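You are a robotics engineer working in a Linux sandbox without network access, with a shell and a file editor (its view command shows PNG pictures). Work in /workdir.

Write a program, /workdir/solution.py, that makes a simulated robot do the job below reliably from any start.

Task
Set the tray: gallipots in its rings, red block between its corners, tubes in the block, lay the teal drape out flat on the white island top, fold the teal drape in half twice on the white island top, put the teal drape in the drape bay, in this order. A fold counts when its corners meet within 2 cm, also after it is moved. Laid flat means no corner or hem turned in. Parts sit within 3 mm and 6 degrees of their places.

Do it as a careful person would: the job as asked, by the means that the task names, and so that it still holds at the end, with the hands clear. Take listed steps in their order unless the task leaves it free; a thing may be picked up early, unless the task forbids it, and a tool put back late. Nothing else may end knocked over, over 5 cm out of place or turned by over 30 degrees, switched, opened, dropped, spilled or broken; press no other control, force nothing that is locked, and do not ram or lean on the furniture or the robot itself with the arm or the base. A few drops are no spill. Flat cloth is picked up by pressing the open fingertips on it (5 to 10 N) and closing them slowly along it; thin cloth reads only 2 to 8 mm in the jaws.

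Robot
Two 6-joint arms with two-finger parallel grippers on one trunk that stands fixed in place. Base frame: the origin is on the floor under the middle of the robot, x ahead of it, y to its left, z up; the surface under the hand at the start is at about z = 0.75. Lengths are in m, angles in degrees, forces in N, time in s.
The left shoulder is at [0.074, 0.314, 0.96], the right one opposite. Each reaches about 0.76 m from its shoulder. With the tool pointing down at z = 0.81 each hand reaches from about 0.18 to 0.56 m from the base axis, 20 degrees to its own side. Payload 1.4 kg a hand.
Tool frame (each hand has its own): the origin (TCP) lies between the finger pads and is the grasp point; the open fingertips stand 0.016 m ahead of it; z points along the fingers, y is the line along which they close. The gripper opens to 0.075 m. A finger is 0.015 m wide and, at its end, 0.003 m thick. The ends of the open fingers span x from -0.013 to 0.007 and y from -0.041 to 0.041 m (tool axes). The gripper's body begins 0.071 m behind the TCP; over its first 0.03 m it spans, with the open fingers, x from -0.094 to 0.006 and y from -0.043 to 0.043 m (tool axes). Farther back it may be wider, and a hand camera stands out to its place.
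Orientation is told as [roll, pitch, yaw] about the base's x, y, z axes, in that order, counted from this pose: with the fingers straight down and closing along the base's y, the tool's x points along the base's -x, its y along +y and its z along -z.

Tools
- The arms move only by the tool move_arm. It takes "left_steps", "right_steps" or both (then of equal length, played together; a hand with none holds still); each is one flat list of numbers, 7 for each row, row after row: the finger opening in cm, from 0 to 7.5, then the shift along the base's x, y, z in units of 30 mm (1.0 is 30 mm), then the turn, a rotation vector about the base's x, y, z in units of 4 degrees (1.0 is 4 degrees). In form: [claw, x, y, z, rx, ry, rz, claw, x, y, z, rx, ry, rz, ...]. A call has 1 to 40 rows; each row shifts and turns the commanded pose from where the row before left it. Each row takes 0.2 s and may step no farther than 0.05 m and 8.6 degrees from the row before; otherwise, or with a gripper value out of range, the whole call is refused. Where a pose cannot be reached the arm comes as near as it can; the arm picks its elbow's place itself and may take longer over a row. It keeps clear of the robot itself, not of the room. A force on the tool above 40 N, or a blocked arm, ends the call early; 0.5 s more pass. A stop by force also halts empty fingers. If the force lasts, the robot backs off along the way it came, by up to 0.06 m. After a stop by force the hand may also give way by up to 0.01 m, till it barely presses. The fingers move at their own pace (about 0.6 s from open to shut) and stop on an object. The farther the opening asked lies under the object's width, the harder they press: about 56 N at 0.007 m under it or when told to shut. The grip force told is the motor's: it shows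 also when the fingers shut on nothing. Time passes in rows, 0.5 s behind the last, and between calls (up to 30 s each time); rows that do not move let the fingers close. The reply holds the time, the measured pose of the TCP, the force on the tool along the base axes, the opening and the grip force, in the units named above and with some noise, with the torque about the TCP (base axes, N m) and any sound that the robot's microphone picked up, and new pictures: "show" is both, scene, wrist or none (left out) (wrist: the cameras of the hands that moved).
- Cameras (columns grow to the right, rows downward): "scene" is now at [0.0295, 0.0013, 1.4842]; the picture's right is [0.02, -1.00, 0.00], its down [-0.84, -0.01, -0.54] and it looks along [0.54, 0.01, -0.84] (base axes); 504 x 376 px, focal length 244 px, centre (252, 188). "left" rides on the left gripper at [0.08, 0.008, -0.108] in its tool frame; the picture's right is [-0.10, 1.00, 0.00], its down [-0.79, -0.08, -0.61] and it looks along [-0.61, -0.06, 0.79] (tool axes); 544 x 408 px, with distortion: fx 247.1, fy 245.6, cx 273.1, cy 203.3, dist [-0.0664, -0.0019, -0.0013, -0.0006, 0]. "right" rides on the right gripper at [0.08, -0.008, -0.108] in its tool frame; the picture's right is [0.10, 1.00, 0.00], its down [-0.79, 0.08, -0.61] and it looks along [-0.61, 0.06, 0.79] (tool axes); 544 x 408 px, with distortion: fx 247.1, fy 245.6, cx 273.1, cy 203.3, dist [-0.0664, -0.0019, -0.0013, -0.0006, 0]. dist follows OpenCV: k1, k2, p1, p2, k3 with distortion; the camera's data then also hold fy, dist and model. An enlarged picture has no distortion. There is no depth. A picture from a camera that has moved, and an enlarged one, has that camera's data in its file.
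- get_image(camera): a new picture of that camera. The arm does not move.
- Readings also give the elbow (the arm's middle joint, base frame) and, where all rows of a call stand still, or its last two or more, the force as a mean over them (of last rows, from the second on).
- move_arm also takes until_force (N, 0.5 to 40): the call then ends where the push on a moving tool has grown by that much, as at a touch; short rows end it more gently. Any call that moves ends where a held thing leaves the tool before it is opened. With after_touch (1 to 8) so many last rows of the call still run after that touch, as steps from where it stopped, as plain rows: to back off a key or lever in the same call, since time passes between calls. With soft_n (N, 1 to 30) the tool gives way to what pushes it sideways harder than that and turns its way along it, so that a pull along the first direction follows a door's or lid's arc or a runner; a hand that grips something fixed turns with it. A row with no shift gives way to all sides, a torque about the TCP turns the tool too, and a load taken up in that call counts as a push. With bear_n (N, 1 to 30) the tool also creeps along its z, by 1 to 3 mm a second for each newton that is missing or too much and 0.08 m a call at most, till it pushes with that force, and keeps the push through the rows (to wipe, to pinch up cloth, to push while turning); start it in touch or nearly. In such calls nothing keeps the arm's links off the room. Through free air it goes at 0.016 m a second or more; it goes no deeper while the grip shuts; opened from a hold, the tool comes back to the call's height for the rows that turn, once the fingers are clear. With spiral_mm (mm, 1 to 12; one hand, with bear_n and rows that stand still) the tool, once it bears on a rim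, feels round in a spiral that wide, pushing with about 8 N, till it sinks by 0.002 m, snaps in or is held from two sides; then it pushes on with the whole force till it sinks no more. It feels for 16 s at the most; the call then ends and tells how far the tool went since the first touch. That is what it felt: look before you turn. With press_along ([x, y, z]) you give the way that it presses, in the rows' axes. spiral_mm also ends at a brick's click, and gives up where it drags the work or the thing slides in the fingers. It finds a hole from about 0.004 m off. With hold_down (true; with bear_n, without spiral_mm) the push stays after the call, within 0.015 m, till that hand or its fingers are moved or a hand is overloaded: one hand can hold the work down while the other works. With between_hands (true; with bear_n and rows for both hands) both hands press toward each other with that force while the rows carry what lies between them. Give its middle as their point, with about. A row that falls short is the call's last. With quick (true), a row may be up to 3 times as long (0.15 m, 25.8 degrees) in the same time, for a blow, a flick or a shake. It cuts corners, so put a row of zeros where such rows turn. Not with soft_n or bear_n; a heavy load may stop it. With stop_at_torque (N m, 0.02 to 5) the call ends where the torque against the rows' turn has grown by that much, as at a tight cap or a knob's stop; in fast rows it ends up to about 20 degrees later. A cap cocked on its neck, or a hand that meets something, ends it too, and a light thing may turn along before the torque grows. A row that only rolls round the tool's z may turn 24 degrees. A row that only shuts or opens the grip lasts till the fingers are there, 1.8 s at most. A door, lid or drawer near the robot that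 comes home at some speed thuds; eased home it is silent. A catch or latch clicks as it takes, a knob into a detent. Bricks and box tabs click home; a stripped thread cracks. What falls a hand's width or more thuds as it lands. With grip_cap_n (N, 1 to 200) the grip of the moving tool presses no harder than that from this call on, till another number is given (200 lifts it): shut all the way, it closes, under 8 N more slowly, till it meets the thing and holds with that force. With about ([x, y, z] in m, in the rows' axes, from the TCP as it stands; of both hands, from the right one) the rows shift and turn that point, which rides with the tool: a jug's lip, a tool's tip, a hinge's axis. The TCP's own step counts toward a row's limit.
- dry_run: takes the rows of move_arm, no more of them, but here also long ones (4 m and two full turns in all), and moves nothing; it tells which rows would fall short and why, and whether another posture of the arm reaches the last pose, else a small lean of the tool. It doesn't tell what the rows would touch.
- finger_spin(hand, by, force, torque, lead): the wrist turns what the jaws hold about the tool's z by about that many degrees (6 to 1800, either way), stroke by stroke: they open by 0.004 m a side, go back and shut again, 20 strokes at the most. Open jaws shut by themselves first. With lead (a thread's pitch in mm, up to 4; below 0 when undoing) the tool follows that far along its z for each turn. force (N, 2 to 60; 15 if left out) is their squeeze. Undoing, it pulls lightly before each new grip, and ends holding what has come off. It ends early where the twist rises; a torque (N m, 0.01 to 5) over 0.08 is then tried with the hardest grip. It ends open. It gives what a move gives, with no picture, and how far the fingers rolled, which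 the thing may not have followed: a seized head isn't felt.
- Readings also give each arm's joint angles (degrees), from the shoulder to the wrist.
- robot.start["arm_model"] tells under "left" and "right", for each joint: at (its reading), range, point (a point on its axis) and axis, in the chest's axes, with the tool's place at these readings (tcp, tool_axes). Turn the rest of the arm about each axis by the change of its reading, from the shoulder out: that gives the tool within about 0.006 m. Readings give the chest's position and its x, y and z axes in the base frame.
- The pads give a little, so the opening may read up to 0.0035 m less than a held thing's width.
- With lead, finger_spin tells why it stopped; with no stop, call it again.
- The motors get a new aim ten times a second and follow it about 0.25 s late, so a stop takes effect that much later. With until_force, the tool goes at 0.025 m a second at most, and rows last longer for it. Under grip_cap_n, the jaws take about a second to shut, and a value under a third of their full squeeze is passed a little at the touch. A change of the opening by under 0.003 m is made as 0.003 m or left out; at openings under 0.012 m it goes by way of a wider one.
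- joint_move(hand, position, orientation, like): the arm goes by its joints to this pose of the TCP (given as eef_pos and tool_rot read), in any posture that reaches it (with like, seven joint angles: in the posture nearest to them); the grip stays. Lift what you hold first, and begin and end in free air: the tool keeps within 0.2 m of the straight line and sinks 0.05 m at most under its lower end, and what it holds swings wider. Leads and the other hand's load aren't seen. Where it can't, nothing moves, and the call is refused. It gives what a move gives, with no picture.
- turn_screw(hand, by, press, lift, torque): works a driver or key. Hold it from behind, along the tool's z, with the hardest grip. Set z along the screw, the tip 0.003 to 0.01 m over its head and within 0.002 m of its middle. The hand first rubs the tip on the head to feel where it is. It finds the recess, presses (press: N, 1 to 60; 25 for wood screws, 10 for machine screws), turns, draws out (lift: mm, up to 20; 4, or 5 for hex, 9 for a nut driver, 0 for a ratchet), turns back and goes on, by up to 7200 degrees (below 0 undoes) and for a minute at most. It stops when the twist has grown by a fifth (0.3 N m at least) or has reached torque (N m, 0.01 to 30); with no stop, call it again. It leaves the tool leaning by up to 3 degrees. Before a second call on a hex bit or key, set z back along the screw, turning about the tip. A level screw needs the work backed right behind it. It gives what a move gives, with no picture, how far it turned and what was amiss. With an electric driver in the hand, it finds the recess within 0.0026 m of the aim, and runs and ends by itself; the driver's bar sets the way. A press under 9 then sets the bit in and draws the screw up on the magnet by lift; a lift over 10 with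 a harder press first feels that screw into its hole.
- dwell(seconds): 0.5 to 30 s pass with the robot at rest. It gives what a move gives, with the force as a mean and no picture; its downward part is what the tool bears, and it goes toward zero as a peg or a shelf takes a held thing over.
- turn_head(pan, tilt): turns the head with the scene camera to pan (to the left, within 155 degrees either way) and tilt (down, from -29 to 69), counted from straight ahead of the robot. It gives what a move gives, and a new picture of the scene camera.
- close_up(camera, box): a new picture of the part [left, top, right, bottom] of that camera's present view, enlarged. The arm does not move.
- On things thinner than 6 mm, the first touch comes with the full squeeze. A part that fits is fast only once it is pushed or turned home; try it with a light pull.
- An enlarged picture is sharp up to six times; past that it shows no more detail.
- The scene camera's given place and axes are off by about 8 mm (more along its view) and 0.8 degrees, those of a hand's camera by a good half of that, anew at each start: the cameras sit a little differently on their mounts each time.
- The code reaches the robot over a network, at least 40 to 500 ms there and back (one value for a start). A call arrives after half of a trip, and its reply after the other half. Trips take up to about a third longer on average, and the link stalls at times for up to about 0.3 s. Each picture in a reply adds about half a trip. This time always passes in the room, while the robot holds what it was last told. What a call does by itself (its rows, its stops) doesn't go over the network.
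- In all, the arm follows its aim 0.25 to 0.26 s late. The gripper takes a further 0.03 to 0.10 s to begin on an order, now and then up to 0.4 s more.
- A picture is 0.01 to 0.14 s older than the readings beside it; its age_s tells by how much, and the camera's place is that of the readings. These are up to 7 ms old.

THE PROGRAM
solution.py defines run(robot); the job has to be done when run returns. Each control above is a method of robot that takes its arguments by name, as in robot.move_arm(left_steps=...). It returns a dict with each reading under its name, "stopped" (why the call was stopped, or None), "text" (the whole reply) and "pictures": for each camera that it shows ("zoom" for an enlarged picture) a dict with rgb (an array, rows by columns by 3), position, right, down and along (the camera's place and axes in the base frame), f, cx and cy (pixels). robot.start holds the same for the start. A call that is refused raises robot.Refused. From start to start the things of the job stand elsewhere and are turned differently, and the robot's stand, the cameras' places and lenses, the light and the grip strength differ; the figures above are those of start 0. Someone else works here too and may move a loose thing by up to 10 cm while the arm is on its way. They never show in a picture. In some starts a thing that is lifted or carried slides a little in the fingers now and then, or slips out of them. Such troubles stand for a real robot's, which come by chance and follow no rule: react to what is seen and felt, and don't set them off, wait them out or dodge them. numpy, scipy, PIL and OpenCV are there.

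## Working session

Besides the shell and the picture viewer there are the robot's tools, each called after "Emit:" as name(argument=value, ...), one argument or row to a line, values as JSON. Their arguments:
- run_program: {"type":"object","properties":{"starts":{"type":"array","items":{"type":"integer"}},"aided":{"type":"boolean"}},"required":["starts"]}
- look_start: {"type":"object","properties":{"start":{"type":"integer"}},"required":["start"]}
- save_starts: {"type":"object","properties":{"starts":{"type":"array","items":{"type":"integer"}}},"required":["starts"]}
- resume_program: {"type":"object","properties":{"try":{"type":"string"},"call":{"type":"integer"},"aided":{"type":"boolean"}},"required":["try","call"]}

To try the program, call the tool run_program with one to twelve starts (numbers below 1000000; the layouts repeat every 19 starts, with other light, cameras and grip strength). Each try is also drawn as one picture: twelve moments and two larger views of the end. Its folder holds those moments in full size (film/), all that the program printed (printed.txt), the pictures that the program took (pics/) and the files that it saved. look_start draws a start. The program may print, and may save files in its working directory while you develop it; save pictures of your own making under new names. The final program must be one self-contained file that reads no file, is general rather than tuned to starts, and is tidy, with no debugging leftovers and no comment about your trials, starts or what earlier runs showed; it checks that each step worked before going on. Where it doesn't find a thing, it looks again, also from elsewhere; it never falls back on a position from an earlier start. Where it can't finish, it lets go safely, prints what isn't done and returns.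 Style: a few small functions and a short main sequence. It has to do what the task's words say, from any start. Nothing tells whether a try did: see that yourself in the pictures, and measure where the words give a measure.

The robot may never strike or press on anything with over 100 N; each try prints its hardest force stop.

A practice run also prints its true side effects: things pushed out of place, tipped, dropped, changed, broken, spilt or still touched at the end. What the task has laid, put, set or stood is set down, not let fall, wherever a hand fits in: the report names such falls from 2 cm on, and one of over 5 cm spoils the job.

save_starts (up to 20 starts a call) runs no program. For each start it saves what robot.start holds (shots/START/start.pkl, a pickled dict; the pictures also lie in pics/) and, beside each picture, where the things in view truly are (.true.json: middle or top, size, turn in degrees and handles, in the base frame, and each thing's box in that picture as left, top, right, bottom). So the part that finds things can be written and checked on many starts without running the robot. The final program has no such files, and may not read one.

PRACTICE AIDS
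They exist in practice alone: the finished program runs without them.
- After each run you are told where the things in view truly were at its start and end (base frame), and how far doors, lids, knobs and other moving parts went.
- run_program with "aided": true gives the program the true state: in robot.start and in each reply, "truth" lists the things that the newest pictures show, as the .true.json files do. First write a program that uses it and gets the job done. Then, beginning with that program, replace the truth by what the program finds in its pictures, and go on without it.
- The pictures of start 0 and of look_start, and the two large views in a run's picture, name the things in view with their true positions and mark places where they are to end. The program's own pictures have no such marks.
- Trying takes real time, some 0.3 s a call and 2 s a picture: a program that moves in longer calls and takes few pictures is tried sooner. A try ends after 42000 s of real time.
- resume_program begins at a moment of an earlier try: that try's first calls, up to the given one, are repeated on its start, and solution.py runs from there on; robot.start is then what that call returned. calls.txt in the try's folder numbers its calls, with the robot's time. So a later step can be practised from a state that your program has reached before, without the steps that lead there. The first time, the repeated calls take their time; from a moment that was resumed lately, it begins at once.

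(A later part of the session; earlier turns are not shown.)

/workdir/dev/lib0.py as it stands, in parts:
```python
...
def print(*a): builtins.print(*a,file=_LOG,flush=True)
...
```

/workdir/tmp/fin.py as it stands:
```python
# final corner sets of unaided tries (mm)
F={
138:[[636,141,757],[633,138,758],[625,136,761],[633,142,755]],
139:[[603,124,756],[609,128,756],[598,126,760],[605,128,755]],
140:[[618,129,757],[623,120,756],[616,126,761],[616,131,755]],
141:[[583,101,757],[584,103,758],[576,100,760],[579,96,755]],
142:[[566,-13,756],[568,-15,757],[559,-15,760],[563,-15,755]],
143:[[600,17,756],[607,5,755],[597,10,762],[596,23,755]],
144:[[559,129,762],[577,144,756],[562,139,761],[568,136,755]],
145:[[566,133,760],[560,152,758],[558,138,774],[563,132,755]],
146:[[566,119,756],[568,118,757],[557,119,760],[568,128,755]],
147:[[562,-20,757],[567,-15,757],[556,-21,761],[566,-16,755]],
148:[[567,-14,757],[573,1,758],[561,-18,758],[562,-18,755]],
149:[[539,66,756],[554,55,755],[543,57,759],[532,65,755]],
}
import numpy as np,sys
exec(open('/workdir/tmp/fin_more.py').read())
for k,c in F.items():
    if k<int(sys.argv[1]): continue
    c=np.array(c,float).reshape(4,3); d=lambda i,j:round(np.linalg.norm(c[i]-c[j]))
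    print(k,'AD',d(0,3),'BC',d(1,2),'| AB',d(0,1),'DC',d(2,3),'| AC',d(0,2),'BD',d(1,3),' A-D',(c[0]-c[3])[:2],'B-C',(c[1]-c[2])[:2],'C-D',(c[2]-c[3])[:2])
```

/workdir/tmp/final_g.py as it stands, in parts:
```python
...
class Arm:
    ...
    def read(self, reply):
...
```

View /workdir/tmp/m.png

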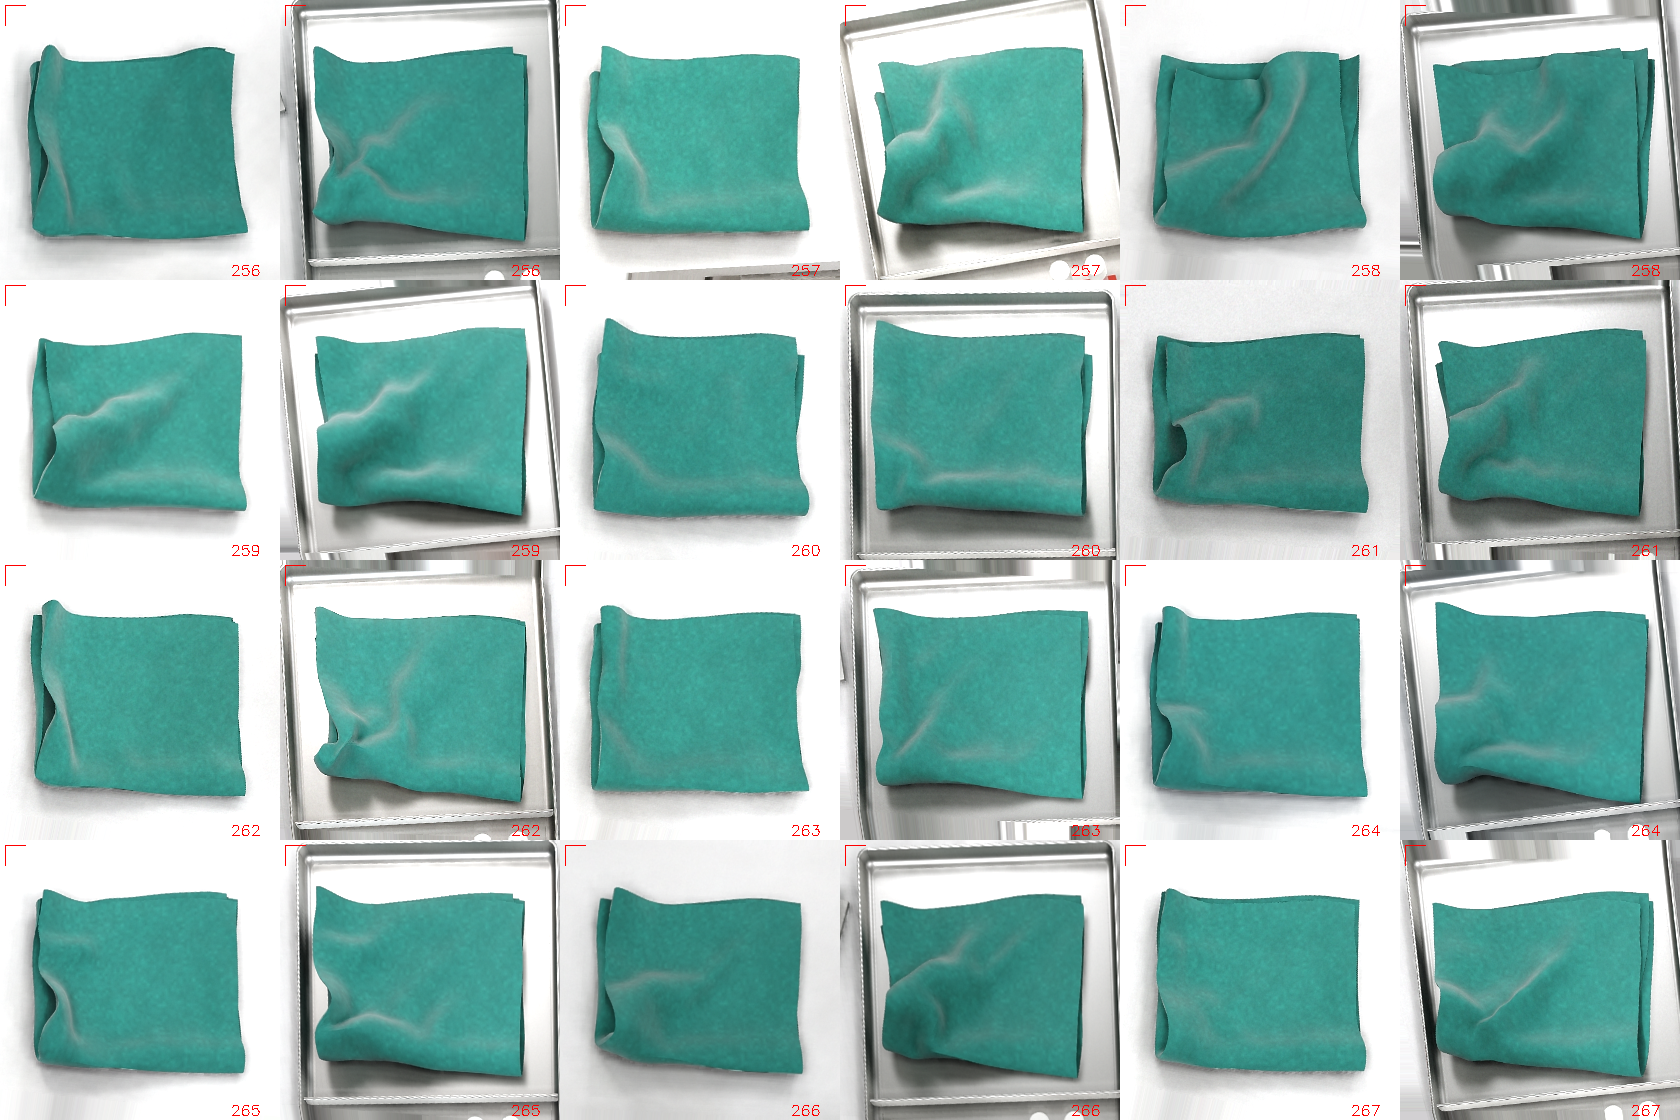

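```bash
cd /workdir && cat > tmp/fstat.py <<'E'
import sys; lo=int(sys.argv[1]); sys.argv=['x','9999']
exec(open('/workdir/tmp/fin.py').read())
K=[k for k in F if k>=lo]; C=np.array([np.array(F[k],float).reshape(4,3) for k in K])
for n,(i,j) in dict(AD=(0,3),BC=(1,2),BA=(1,0),CD=(2,3),CA=(2,0),BD=(1,3)).items():
    d=(C[:,i]-C[:,j]); m=np.median(d,0); s=1.48*np.median(abs(d-m),0); r=np.linalg.norm(d,axis=1)
    print(n,m,s.round(1),'over20',[k for k,x in zip(K,r) if x>20],'over16',(r>16).sum(),'of',len(K))
E
python3 tmp/fstat.py 184
```

```text
AD [ 2. -1.  2.] [4.4 4.4 0. ] over20 [] over16 1 of 56
BC [10.   1.5 -3. ] [3.  5.2 1.5] over20 [231, 247] over16 9 of 56
BA [4. 3. 1.] [4.4 6.7 1.5] over20 [240, 247, 258, 260] over16 6 of 56
CD [-5.5  1.   5. ] [5.2 8.1 0. ] over20 [231, 240, 252, 258] over16 11 of 56
CA [-7.  2.  3.] [4.4 6.7 1.5] over20 [216, 231, 240] over16 6 of 56
BD [5.5 2.5 3. ] [5.2 9.6 0. ] over20 [227, 240, 242, 250, 258] over16 11 of 56
```

```bash
cd /workdir && cat tmp/fp.py; ls runs/174_start258/pics | grep png | tail -45 | tr '\n' ' '; sed -n 265,370p dev/p5_drape.py
```

```text
# fp.py RUN_START mode cols scale [from to]: pictures of a final-build run; mode h = head zooms, w = wrist
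import sys,glob,json,cv2,numpy as np
def tile(ims,cols,out='/workdir/tmp/m.png'):
    h=max(i.shape[0] for i in ims); w=max(i.shape[1] for i in ims); rows=-(-len(ims)//cols)
    M=np.zeros((rows*h,cols*w,3),np.uint8)
    for k,im in enumerate(ims):
        r,c=divmod(k,cols); M[r*h:r*h+im.shape[0],c*w:c*w+im.shape[1]]=im
    cv2.imwrite(out,M)
run=sys.argv[1].replace('_','_start'); mode=sys.argv[2]; cols=int(sys.argv[3]); W=int(sys.argv[4])
lo,hi=(int(sys.argv[5]),int(sys.argv[6])) if len(sys.argv)>5 else (0,9999)
ims=[]
for f in sorted(glob.glob(f'/workdir/runs/{run}/pics/*.png')):
    n=int(f.split('/')[-1][:3])
    if not lo<=n<=hi: continue
    j=json.load(open(f[:-3]+'json')); head=j['position'][2]>1.35
    if (mode=='h' and head and 'zoom' in f) or (mode=='w' and not head) or mode=='a':
        im=cv2.imread(f); s=W/max(im.shape[1],im.shape[0]*4/3); im=cv2.resize(im,None,fx=s,fy=s,interpolation=cv2.INTER_AREA); cv2.putText(im,f.split('/')[-1][:-4],(3,12),0,0.42,(0,0,255)); ims.append(im)
print(len(ims)); tile(ims,cols)
324_scene.png 325_zoom.png 326_scene.png 327_zoom.png 339_scene.png 340_zoom.png 347_scene.png 348_zoom.png 349_scene.png 350_zoom.png 351_scene.png 352_zoom.png 354_left.png 363_scene.png 364_zoom.png 368_right.png 370_right.png 373_right.png 383_scene.png 384_zoom.png 388_left.png 390_left.png 393_left.png 408_right.png 409_left.png 411_right.png 412_left.png 413_zoom.png 415_right.png 416_left.png 417_zoom.png 419_right.png 420_left.png 423_right.png 431_scene.png 432_zoom.png 433_scene.png 434_zoom.png 435_scene.png 436_zoom.png 445_scene.png 446_zoom.png 448_left.png 461_scene.png 462_zoom.png     except Failed:
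        for hold in reversed(ways):
            withdraw(rig, hold.arm)
    else:
        rest(rig, [hold.arm for hold in ways])


def rest(rig, arms):
    for arm in arms[::-1]:
        rig.travel({arm: rest_pose(arm)})


# ---------------------------------------------------------------- sliding the drape under the fingertips

def touch_cloth(rig, arm, point, force, opening=0.012, yaw=None, lean=0, roll=0):
    """Presses the fingertips on the cloth, rolled away from the shoulder by so much, and returns the hand's place."""
    tip, bearing = level(point, CLOTH), arm.bearing(point)
    hold = Hold(arm, tip, toward(bearing + 90), 0, toward(bearing), 0 if yaw is None else yaw - bearing, lean)
    pose = hold.pose(tip, *hold.ease([tip, tip + UP * 0.04], roll, rig.hull_beside(arm), [roll], force))
    arm.opening = opening
    rig.travel({arm: shifted(pose, UP * 0.04)})
    rig.feel_top(arm, pose, force)
    return hold


def lift_fingers(rig, holds):
    carry(rig, {hold: hold.tip + np.outer([0.012, 0.045], UP) for hold in holds}, speed=0.08)


def slide_cloth(rig, arm, point, shift):
    """Presses the fingertips on the cloth and slides it along."""
    hold = touch_cloth(rig, arm, point, 5)
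    end, way = hold.tip + shift, unit(shift)
    for lead in (0, 1, 1):
        short = (end - hold.tip) @ way
        if short > 0.002:
            carry(rig, {hold: [end + way * short * lead]}, speed=0.04, push=5 * (0.5 * way - UP))
    lift_fingers(rig, [hold])


# ---------------------------------------------------------------- spreading, folding and stowing the drape

def within_reach(rig):
    """The ends of the drape's near hem, after they have been pushed clear of the robot."""
    for _ in range(3):
        left, right = near_hem(survey_drape(rig))
        across = unit(left - right)
        ends = [(rig.left, left, -across), (rig.right, right, across)]
        close = [(arm, end, along) for arm, end, along in ends if end[0] < 0.258]
        for arm, end, along in close:
            slide_cloth(rig, arm, end + np.cross(across, UP) * 0.05 + along * 0.05, toward(0) * (0.28 - end[0]))
            rest(rig, [arm])
        if not close:
            return left, right
    raise Failed("the drape's hem lies too near the robot")


def spread(rig, tray):
    """Lifts the drape by its near hem till it hangs free, swings it out and lays it down towards the robot."""
    left, right = within_reach(rig)
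    across = unit(left - right)
    inward = np.cross(across, UP)
    holds = [Hold(rig.left, left, -across, 0.015, inward), Hold(rig.right, right, across, 0.015, inward)]
    for hold in holds:
        scoop(rig, hold)
    high = DRAPE[0] - holds[0].taken + V('clear', 0.045)
    carry(rig, {hold: [hold.start + inward * 0.1 + UP * 0.17, hold.start + inward * 0.12 + UP * high] for hold in holds},
          [(-90, 0, 20), (-90, 0, 60)])
    rim = placed(tray, TRAY_RIM).min(0)
    corner = level([max(0.262, rim[0] - 0.017), rim[1] - 0.037], TOP)
    span, run = DRAPE[1] + 0.006 - holds[0].reach - holds[1].reach, 0.625 - corner[0]
    for hold in holds:
        hold.inward, hold.lean = toward(0), 0
    ends = {hold: corner + [hold.taken, -holds[0].reach - aside, 0] for hold, aside in zip(holds, (0, span))}
    carry(rig, {hold: [end + [run - 0.135, 0, high]] for hold, end in ends.items()}, [(-90, 0, 75)])
    rig.call("dwell", seconds=1.5)
    log(hang(rig))
    path = np.array([[run, 0, high], [run, 0, high - V('drop', 0.026)], [run, 0, high - 0.07], [run - 0.025, 0, run - 0.025],
                     [0.2, 0, 0.225], [0.04, 0, 0.07]])
    tilts = [(-90, 0, roll) for roll in (75, 75, 75, 70, 45, 36)]
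    carry(rig, {hold: end + path for hold, end in ends.items()}, tilts, speed=0.23)
    ends = {hold: end + [0.006, 0, 0.028] for hold, end in ends.items()}
    carry(rig, {hold: [end] for hold, end in ends.items()}, speed=0.08)
    let_go(rig, ends)


def draw_out(rig, arm, corners, length, inset, farthest):
    """Draws the second of three corners away from the first if a ridge keeps their side short of its length."""
    inwards, short = unit(corners[::2] - corners[1]), length - apart(*corners[:2])
    if short > 0.012:
        log('NOTE key draw', arm.side[0], mm(short))
        slide_cloth(rig, arm, corners[1] + inset @ inwards, -inwards[0] * min(short - 0.004, farthest))
        rest(rig, [arm])


def lay_flat(rig, tray):
    for _ in range(4):
        spread(rig, tray)
        ends = four_corners(survey_drape(rig))
        for arm, order in zip(rig.arms, ([3, 0, 1], [2, 1, 0])):
            draw_out(rig, arm, ends[order], FLAT[0], [0.015, 0.025], 0.01)
        points = survey_drape(rig)
        log('PEEK', _N[0]); corners(); log('NOTE key blunt', np.array(blunt_corners(points)).astype(int))
        if has_size(points, FLAT, 0.013) and not any(blunt_corners(points)):
            return
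    raise Failed("the drape would not lie flat")
```

```bash
cd /workdir && python3 tmp/fp.py 174_258 a 5 380 350 432
```

```text
27
```

View /workdir/tmp/m.png

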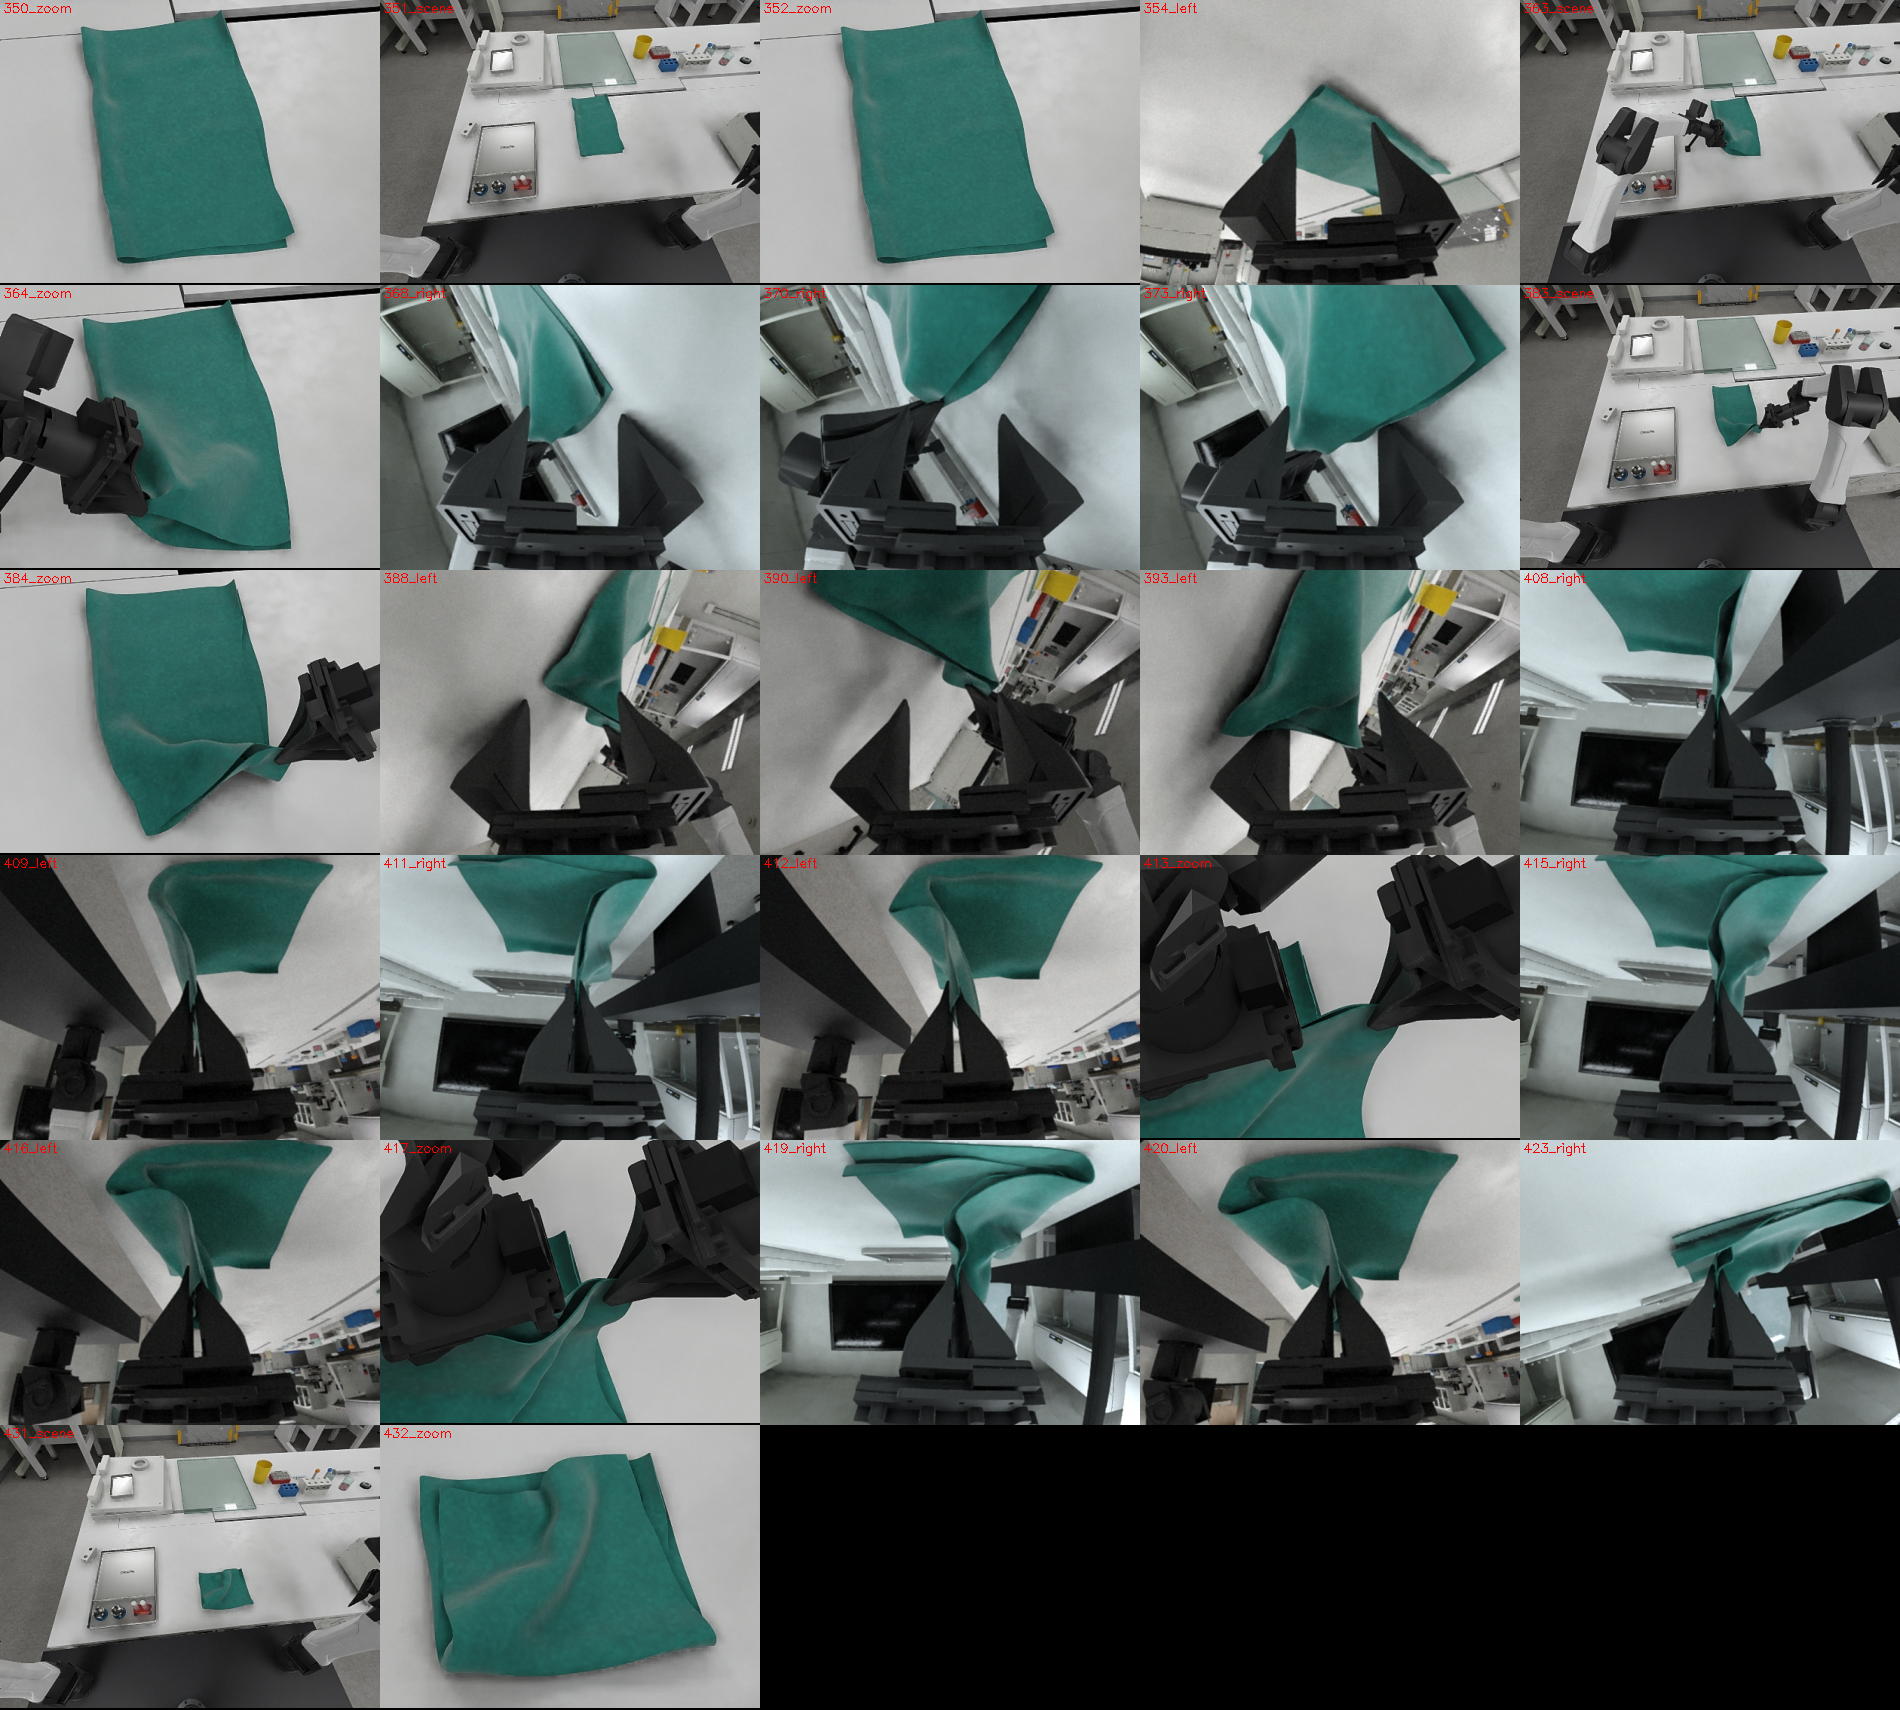

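```bash
cd /workdir && grep -v "^ *log(" dev/p2_calib.py
```

```text
# ---------------------------------------------------------------- outlines and shapes

def colours(view, blur=0.7):
    return cv2.split(cv2.GaussianBlur(view.rgb, (0, 0), blur))


def grown(mask, pixels):
    return cv2.dilate(mask.astype(np.uint8), np.ones((3, 3)), iterations=int(pixels)) > 0


def blobs(mask, least=10):
    """The connected parts of a mask, largest first."""
    count, labels, stats, _ = cv2.connectedComponentsWithStats(mask.astype(np.uint8))
    areas = stats[1:, cv2.CC_STAT_AREA]
    return [labels == index + 1 for index in np.argsort(-areas)[:40] if areas[index] >= least]


def pixels_of(mask):
    return np.argwhere(mask)[:, ::-1]


def outline(view, mask, shade):
    """Pixels round a mask, each moved to where the shade rises most steeply outwards."""
    contours = cv2.findContours(mask.astype(np.uint8), cv2.RETR_LIST, cv2.CHAIN_APPROX_NONE)[0]
    pixels = np.vstack([contour[:, 0] for contour in contours if len(contour) > 10] + [np.zeros((0, 2), int)])
    if not len(pixels):
        return pixels
    pixels = pixels[::1 + len(pixels) // 1500]
    soft = cv2.GaussianBlur(mask.astype(np.float32), (0, 0), 1.2)
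    slope = np.stack([cv2.Sobel(soft, -1, 1, 0), cv2.Sobel(soft, -1, 0, 1)], axis=-1)
    out = -unit(slope[pixels[:, 1], pixels[:, 0]] + 1e-6)
    steps = np.arange(-2.5, 4.1, 0.25)
    profile = sample(shade, pixels[:, None] + out[:, None] * steps[:, None])
    rise = profile[:, 4:] - profile[:, :-4]
    best, top = rise.argmax(1), rise.max(1)
    weight = np.maximum(rise - 0.6 * top[:, None], 0) * (np.abs(np.arange(rise.shape[1]) - best[:, None]) < 7)
    pixels = pixels + out * (weight @ steps[2:-2] / (weight.sum(1) + 1e-9))[:, None]
    return pixels[(top > 6) & (best > 0) & (best < rise.shape[1] - 1) & view.shows(pixels)]


def box_distance(x, y, half_x, half_y):
    dx, dy = np.abs(x) - half_x, np.abs(y) - half_y
    return np.hypot(np.maximum(dx, 0), np.maximum(dy, 0)) + np.minimum(np.maximum(dx, dy), 0)


def robust_fit(misses, start, sizes, scales):
    """Least squares that heeds outliers less and less."""
    for scale in scales:
        fit = least_squares(misses, start, loss="cauchy", f_scale=scale, x_scale=sizes, max_nfev=30)
        start = fit.x
    return fit


# ---------------------------------------------------------------- the tray's blue marks

# The tray's frame lies on its floor, in the middle of the row of marks, x towards the drape bay.
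RINGS = np.array([[0, 0.0894, 0], [0, 0.0194, 0]])
CORNERS = np.array([0, -0.0738, 0])
MARK_HEIGHT = 0.006
BAY = np.array([0.186, 0, 0])
BAY_HALF = 0.12
TRAY_RIM = np.array([[-0.057, 0.13, 0.016], [-0.057, -0.13, 0.016], [0.313, -0.13, 0.016], [0.313, 0.13, 0.016]])


def marks_distance(points):
    """Distance of tray points from the rings and corners, which both widen towards their tops."""
    x, y, z = points.T
    flare = 0.0016 * np.maximum(0, 2 * z / MARK_HEIGHT - 1)
    radius = np.minimum(*[np.hypot(x, y - ring[1]) for ring in RINGS])
    x, y = np.abs(x) - 0.0199, np.abs(y - CORNERS[1]) - 0.0341
    wall, leg = (0.0031 - flare) / 2, 0.00665
    return np.minimum.reduce([np.maximum(radius - 0.0249, 0.0208 + flare - radius),
                              box_distance(x + wall, y + leg, wall, leg), box_distance(x + leg, y + wall, leg, wall)])


def marks_misses(camera, rays):
    """How far rays from a camera, posed in the tray's frame, are from grazing the marks."""
    rays = rays @ camera[:3, :3].T
    return np.min([marks_distance(meet_level(camera[:3, 3], rays, z)) for z in np.linspace(0, MARK_HEIGHT, 5)], axis=0)


def blue_mask(view):
    red, green, blue = colours(view)
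    blueness = (blue - red) / (blue + red + 8)
    sure = (blueness > 0.28) & (blue > green * 1.15) & (blue - red > 20)
    maybe = ((blueness > 0.17) & (blue > green * 1.05)) | (red < 22)
    return cv2.morphologyEx((maybe & grown(sure, max(3, view.lens[0, 0] / 60))).astype(np.uint8),
                            cv2.MORPH_CLOSE, np.ones((3, 3))) > 0


def tray_frame(place):
    return frame(level(place, FLOOR), turn(UP * place[2]))


def grid_of(xs, ys, z):
    return np.stack([*np.meshgrid(xs, ys, indexing="ij"), np.full((len(xs), len(ys)), z)], axis=-1)


def search_tray(view):
    """Where a whole picture shows the marks, as x, y and turn, or None."""
    red, _, blue = colours(view, 0.5)
    grid = grid_of(np.arange(0.1, 0.75, 0.002), np.arange(-0.5, 0.65, 0.002), FLOOR + MARK_HEIGHT / 2)
    blueness = view.sample(np.clip((blue - red) / (blue + red + 30), 0, 0.3), grid)
    blueness[::2, ::2] += 0.01  # a little grain, so that blank parts match nothing
    patch = grid_of(np.arange(-35, 36) * 0.002, np.arange(-70, 71) * 0.002, 0.0)
    best = (0.45, None)
    for yaw in np.radians(np.arange(-30, 31, 3)):
        marks = marks_distance(patch.reshape(-1, 3) @ turn(UP * yaw)).reshape(patch.shape[:2]) < 0.0005
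        match = cv2.matchTemplate(blueness, cv2.GaussianBlur(marks.astype(np.float32), (0, 0), 1.3),
                                  cv2.TM_CCOEFF_NORMED)
        row, column = np.unravel_index(match.argmax(), match.shape)
        if match.max() > best[0]:
            best = (match.max(), np.r_[grid[row + 35, column + 70, :2], yaw])
    return best[1]


def sight_marks(view, tray, doubt=0.12):
    """The camera's pose in the tray's frame and the covariance of that finding, or None."""
    pixels = outline(view, blue_mask(view), view.rgb[..., 0] * 0.8 + view.rgb[..., 1] * 0.2)
    guess, rays = np.linalg.inv(tray) @ view.pose, view.local_rays(pixels)
    points = meet_level(guess[:3, 3], rays @ guess[:3, :3].T, 0.003)
    near = marks_distance(points) < doubt + 0.005
    rays, points = rays[near], points[near][::1 + near.sum() // 100]
    if len(rays) < 120:
        return None

    def camera(twist):
        return frame(twist[:3], turn(twist[3:])) @ guess

    def misses(twist, skip, stiffness):
        pose = camera(twist)
        return np.r_[marks_misses(pose, rays[::skip]) * guess[2, 3] / pose[2, 3], twist[2:] * [4, 1, 1, 1] * stiffness]

    def mismatch(twist):
        return np.clip(marks_distance(points @ turn(twist[3:]).T + twist[:3]), 0, 0.006).sum()
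    shifts, starts = np.arange(-doubt, doubt + 1e-6, 0.005), []
    twists = (np.array([x, y, 0, 0, 0, yaw * doubt]) for x in shifts for y in shifts for yaw in (-1.2, 0, 1.2))
    for start in sorted(twists, key=mismatch):
        if len(starts) < 3 and all(np.linalg.norm((start - other)[:2]) > 0.012 for other in starts):
            starts.append(start)
    sizes = [0.002] * 3 + [0.02] * 3
    rough = min((robust_fit(lambda twist: misses(twist, 4, 0.002 / doubt), start, sizes, [0.006, 0.002])
                 for start in starts), key=lambda fit: fit.cost)
    fit = robust_fit(lambda twist: misses(twist, 1, 0.0003 / doubt), rough.x, sizes, [0.001, 0.0004])
    blur = max(0.0007, 0.8 * np.linalg.norm(guess[:3, 3]) / view.lens[0, 0])
    far_fetched = np.linalg.norm(fit.x[3:]) > 0.17 + doubt or abs(fit.x[2]) > 0.02 + doubt
    if far_fetched or np.percentile(np.abs(fit.fun), 70) > blur:
        return None
    return camera(fit.x), np.linalg.inv(fit.jac.T @ fit.jac + 1e-9 * np.eye(6)) * 0.0008 ** 2


# ---------------------------------------------------------------- learning how cameras and hands really stand

FINGERTIPS = np.array([[0.003, 0.0392, 0.0155], [0.003, -0.0392, 0.0155]])
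ARM_DOUBT = np.r_[np.radians([0.6, 0.6, 0.8, 3, 3, 3]), [0.005] * 3, np.radians([0.45] * 3)]
HEAD_DOUBT = np.r_[0.006, 0.006, 0.012, np.radians([0.8] * 3)]
SIGHT_DOUBT = np.r_[[0.001] * 3, np.radians([0.2] * 3)]


def sight_fingertips(view, arm):
    """Rays to the two open fingertips in the camera's axes, or None."""
    shade, tips = cv2.GaussianBlur(view.rgb.max(2), (0, 0), 0.7), []
    for column, row in view.project(placed(arm.pose, FINGERTIPS)).astype(int):
        part = cv2.resize(shade[row - 35:row + 45, column - 30:column + 30], None, fx=4, fy=4,
                          interpolation=cv2.INTER_CUBIC)
        dark, bright = np.percentile(part[-40:], 15), np.median(part[:60])
        finger = [blob for blob in blobs(part < dark + 0.4 * (bright - dark)) if blob[-1].any()]
        if bright < 2 * dark or not finger:
            return None
        columns, rows = pixels_of(finger[0]).T
        tips.append([column - 30.4 + columns[rows < rows.min() + 8].mean() / 4, row - 35.4 + rows.min() / 4])
    return unit(view.local_rays(tips))


def calibrate(rig, place, sightings, fingertips):
    """Finds the tray's place and the errors of arms and cameras that agree with all sightings."""
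    owners = {rig.left: slice(3, 15), rig.right: slice(15, 27), None: slice(27, 33)}
    doubts = np.r_[ARM_DOUBT, ARM_DOUBT, HEAD_DOUBT]
    weights = [np.linalg.cholesky(np.linalg.inv(spread + np.diag(SIGHT_DOUBT ** 2))).T for *_, spread in sightings]

    def misses(values):
        found = [values[3:] / doubts]
        for (arm, view, camera, _), weight in zip(sightings, weights):
            twist = np.linalg.inv(tray_frame(values)) @ view.correct(view.told, values[owners[arm]])
            found.append(weight @ gap(np.eye(4), twist @ np.linalg.inv(camera)))
        for arm, on_tool, rays in fingertips:
            mount = values[owners[arm]][6:]
            expected = placed(np.linalg.inv(shifted(on_tool, mount[:3], mount[3:])), FINGERTIPS)
            found.append(np.ravel(unit(expected) - rays) / 0.003)
        return np.concatenate(found)
    values = least_squares(misses, np.r_[place, np.zeros(30)], loss="soft_l1", f_scale=2, x_scale=0.01).x
    for arm in rig.arms:
        arm.offsets, arm.mount = np.split(values[owners[arm]], 2)
    rig.head_errors = values[owners[None]]
    rig.scene.refresh()
    return tray_frame(values)


def rest_pose(arm):
    side = np.sign(arm.points[0, 1])
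    return hand_pose([0.17, side * 0.53, 0.94], side * 50)


def viewing_pose(point, yaw, lean, distance):
    """A hand pose from which the camera sees the point above the fingertips."""
    pose = hand_pose(point, yaw, lean)
    eye, sight = np.array([0.08, 0, -0.108]), unit(np.array([-0.22, 0, 0.97]))
    return shifted(pose, -pose[:3, :3] @ (eye + sight * distance))


def head_views(rig):
    """Whole pictures from the head, first towards the middle of the work and then round about."""
    for pan, tilt in ((-6, 58), (-30, 55), (20, 55), (0, 45)):
        rig.scene = rig.view(rig.call("turn_head", pan=pan, tilt=tilt)["pictures"]["scene"])
        yield rig.scene


def find_tray(rig):
    """The tray's rough place, and the head's sighting of its marks."""
    for place in map(search_tray, head_views(rig)):
        if place is not None:
            view = rig.zoom(placed(tray_frame(place), [[-0.04, 0.14, 0], [0.04, -0.14, 0]]))
            seen = sight_marks(view, tray_frame(place), 0.015)
            if seen:
                return place, (None, view, *seen)
    raise Failed("the tray's marks were not found")


def get_bearings(rig):
    """Finds the tray, and learns from its marks how the cameras and the hands really stand."""
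    rig.travel({arm: rest_pose(arm) for arm in rig.arms})
    place, sighting = find_tray(rig)
    tray, sightings, fingertips = tray_frame(place), [sighting], []
    for arm in rig.arms:
        wanted, middle = len(sightings) + 4, arm.bearing(tray[:3, 3]) * 0.7
        for yaw, lean, distance in ((-40, 10, 0.24), (0, 0, 0.18), (40, 15, 0.22), (0, 28, 0.2),
                                    (-20, 20, 0.26), (20, 10, 0.26)):
            poses = (viewing_pose(placed(tray, [0, -0.002 * more, 0]), middle + yaw, lean + more, distance)
                     for more in range(0, 36, 4))
            pose = next((pose for pose in poses if arm.reaches(pose)), None)
            if pose is None:
                continue
            rig.travel({arm: pose})
            view = rig.look(arm)
            seen, tips = sight_marks(view, tray), sight_fingertips(view, arm)
            if seen:
                sightings.append((arm, view, *seen))
            if tips is not None:
                fingertips.append((arm, np.linalg.inv(arm.told) @ view.told, tips))
            if len(sightings) == wanted:
                break
        if len(sightings) < wanted - 2:
            raise Failed(f"the {arm.side} hand's camera did not find the tray's marks")
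        rig.travel({arm: rest_pose(arm)})
    return calibrate(rig, place, sightings, fingertips)
```

```bash
cd /workdir && grep -v "^ *log(" dev/p4_drape_sight.py; awk 'length>120' solution.py | wc -l
```

```text
# ---------------------------------------------------------------- seeing the drape

CLOTH = TOP + 0.002                 # height of the drape's hems
DRAPE = np.array([0.412, 0.353])    # its length and width
FLAT = np.array([0.415, 0.353])     # the sides of its outline as it lies open
STRIP = np.array([0.362, 0.199])    # the same once it is folded and turned


def teal_mask(view):
    """The drape's pixels, with those that its sheen makes pale."""
    red, green, blue = colours(view)
    hue, strength = (blue < 1.12 * green) & (blue > red), (green - red - 4) / (green + red + 1)
    _, labels = cv2.connectedComponents((hue & (strength > 0.075)).astype(np.uint8))
    sure = np.bincount(labels[hue & (strength > 0.22)], minlength=labels.max() + 1)
    return (sure > np.maximum(20, 0.02 * np.bincount(labels.ravel())))[labels] & (labels > 0)


def teal_outline(view, z=CLOTH):
    """Points along the drape's outline, where it shows against something light."""
    mask = teal_mask(view)
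    if mask.sum() < 100:
        return np.zeros((0, 3))
    pixels = outline(view, mask, view.rgb[..., 0])
    lightest = cv2.dilate(colours(view)[0], np.ones((17, 17)))[tuple(np.round(pixels).astype(int).T[::-1])]
    return view.on_level(pixels[lightest > 1.3 * np.median(view.rgb[..., 0][mask]) + 15], z)


def picture_drape(rig):
    """An enlarged picture of the drape from the head, and the drape's outline in it."""
    for view in head_views(rig):
        patches = [view.on_level(pixels_of(blob), CLOTH) for blob in blobs(teal_mask(view), 300)]
        patch = next((patch for patch in patches if np.linalg.norm(patch.mean(0)[:2]) < 0.85), None)
        if patch is not None and view.shows(view.project(patch)).all():
            hull = cv2.convexHull(flat_points(patch))
            close = rig.zoom(np.vstack([patch + [0.03, 0.03, 0], patch - [0.03, 0.03, 0]]))
            points = teal_outline(close)
            points = points[[cv2.pointPolygonTest(hull, point, True) > -0.015 for point in flat_points(points)]]
            if len(points) > 100:
                return close, points
    raise Failed("the drape was not found")


def survey_drape(rig):
    return picture_drape(rig)[1]


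def near_hem(points):
    """The left and right ends of the widest side that faces the robot and is about straight."""
    hull = cv2.approxPolyDP(cv2.convexHull(flat_points(points)), 0.005, True)[:, 0]
    hull = np.c_[hull, np.full(len(hull), CLOTH)]
    sides = [(a, b) for a in hull for b in hull
             if a[1] > b[1] and ((a - hull) @ np.cross(unit(a - b), UP)).max() < 0.022]
    return max(sides, key=lambda side: side[0][1] - side[1][1])


def four_corners(points):
    """The corners of an outline: near left, near right, far right and far left."""
    yaw = wrapped(cv2.minAreaRect(flat_points(points))[2], 90)
    return np.array([points[(points @ toward(yaw + angle)).argmax()] for angle in (135, 225, 315, 45)])


def side_lengths(corners):
    return np.linalg.norm(corners - np.roll(corners, -1, axis=0), axis=1)


def sight_corner(points, guess, along, inward, doubt):
    """The corner of an outline, near the guess, from which its sides run these two ways; or None."""
    near = points[np.linalg.norm((points - guess)[:, :2], axis=1) < doubt + 0.015]
    if not len(near):
        return None
    tip = corner = near[(near @ (along + inward)).argmin()]
    for way, across in ((along, inward), (inward, along)):
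        run, aside = (points - tip) @ way, (points - tip) @ across
        aside = aside[(np.abs(run - 0.02) < 0.011) & (np.abs(aside + 0.4 * run) < run)]
        if len(aside) < 3:
            return None
        corner = corner + across * np.median(aside)
    return corner if apart(corner, guess) < doubt else None


def sight_hem(points, guess, inward, doubt=0.03):
    """The point of an outline that lies straight in or out from the guess; or None."""
    depth, aside = (points - guess) @ inward, (points - guess) @ np.cross(UP, inward)
    depth = depth[(np.abs(aside) < 0.025) & (np.abs(depth) < doubt)]
    return guess + inward * np.median(depth) if len(depth) >= 6 else None


def has_size(points, sides, play):
    """Whether an outline is a rectangle with these sides, ahead and across, so that nothing is turned in or out."""
    corners = four_corners(points)
    polygon = flat_points(corners)
    astray = np.percentile([abs(cv2.pointPolygonTest(polygon, point, True)) for point in flat_points(points)], 99)
    return max(*np.abs(side_lengths(corners) - np.tile(sides[::-1], 2)), astray - 0.005) < play


def blunt_corners(points):
    """Tells for each corner whether its tip is turned in."""
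    corners = four_corners(points)
    return [np.ptp(points[(points - corner) @ way < 0.006] @ np.cross(UP, way)) > 0.023
            for corner, way in zip(corners, unit(corners.mean(0) - corners))]


def is_notched(points):
    """Whether the outline has a notch at its far right, where all four corners should lie on one another."""
    near = flat_points(points[apart(points, four_corners(points)[2]) < 0.05])
    return max(cv2.pointPolygonTest(cv2.convexHull(near), point, True) for point in near) > 0.009


def turned_hem(view, corners, margin, contrast):
    """Points where the folded drape's top layer has an edge well short of the far side, right of a margin."""
    back, side = unit([1, 1, -1, -1] @ corners), corners[2] - corners[3]
    far_side = corners[3] + np.outer(np.arange(margin, np.linalg.norm(side) - 0.014, 0.0012), unit(side))
    grid = far_side + np.arange(0.025, 0.095, 0.001)[:, None, None] * back
    shade = cv2.blur(np.log(view.sample(colours(view)[1], grid) + 10), (7, 1))
    edges = np.abs(shade[3:] - shade[:-3]) > contrast
    return grid[3:][edges & (edges.any(0).sum() > 20)]
14
```

```bash
cd /workdir && awk 'length>120 {print NR": "$0}' solution.py; grep -n "^ *lower = \|before\b" solution.py | head; python3 -m pyflakes solution.py 2>&1 | head
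```

```text
427:         hulls = [[arm.hull(angles + arm.offsets) for angles in aims.get(arm, [arm.angles] * count)] for arm in self.arms]
780: TUBE = Part("tube", [0.018, 0.018, 0.08], [circle(0.0068, 0.019), circle(0.0068, 0.0385)], pinkness, 0.075, 0.023, FLOOR)
839:     spare = [np.sum(np.abs(misses(view, change)) < max(0.0004, pixel[view])) - 40 - 15000 * pixel[view] for view in views]
1055:     *_, middle = easiest(arm, ([tips_on(place, along, 0, lean) for along, lean in (*CAP_GRIPS, (0, 0))] for place in places))
1060:     arm.opening = max((0.04, 0.032, 0.05), key=lambda width: min(0.002, ball_gap(finger_balls(hand, width), arm.obstacles)))
1085:     hands = (tray @ upright(IN_BAY, yaw) @ grasp for yaw in heading(lying[:3, 0]) + np.array([0, 15, -15, 30, -30, 45, -45]))
1113:     inner, outer = (view.sample(darkness(view) + redness(view), placed(pose, HOLES[:, None] + circle(radius, TUBE.sunk)))
1489:             lean, _ = hold.ease([tip, tip + hold.inward * opening / 2], tilts[0], rig.hull_beside(arm), tilts[:1], force)
1498:         poses = [hold.pose(inner - hold.inward * max(width, 0.003) / 2, lean, tilt) for width, tilt in zip(widths, tilts)]
1567:     stroke, ways = np.array([(0, -0.042, 0.022), (0, -0.016, 0.018), (0, -0.011, 0.002), (-0.055, depth - 0.012, 0)]), []
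1637:     if rig.move(paths, speed=speed, push=push) or any(hold.arm.opening == 0 and hold.arm.width < EMPTY for hold in ways):
1649:     """Opens the fingers at these places just over the top, so that the hem unrolls, and withdraws by way of a stroke."""
1726:     carry(rig, {hold: [hold.start + inward * 0.1 + UP * 0.17, hold.start + inward * 0.12 + UP * high] for hold in holds},
1807:         """Looks for the corner on which this hold is to land; one that has not been seen yet is taken to move with it."""
313:            before, angles = angles, self.solve(pose, angles)[0]
316:            self.way = np.clip(self.way + (angles - before) / np.radians(0.06), -1, 1)
472:        lower = pose[2, 3] - arm.point[2] - force * SAG
1490:            lower = rig.press(arm, hold.pose(tip, lean, tilts[0]), force)
1520:            lower = rig.press(arm, hold.pose(hold.place(hold.corner), lean, 0), force)
python3.13: No module named pyflakes
```

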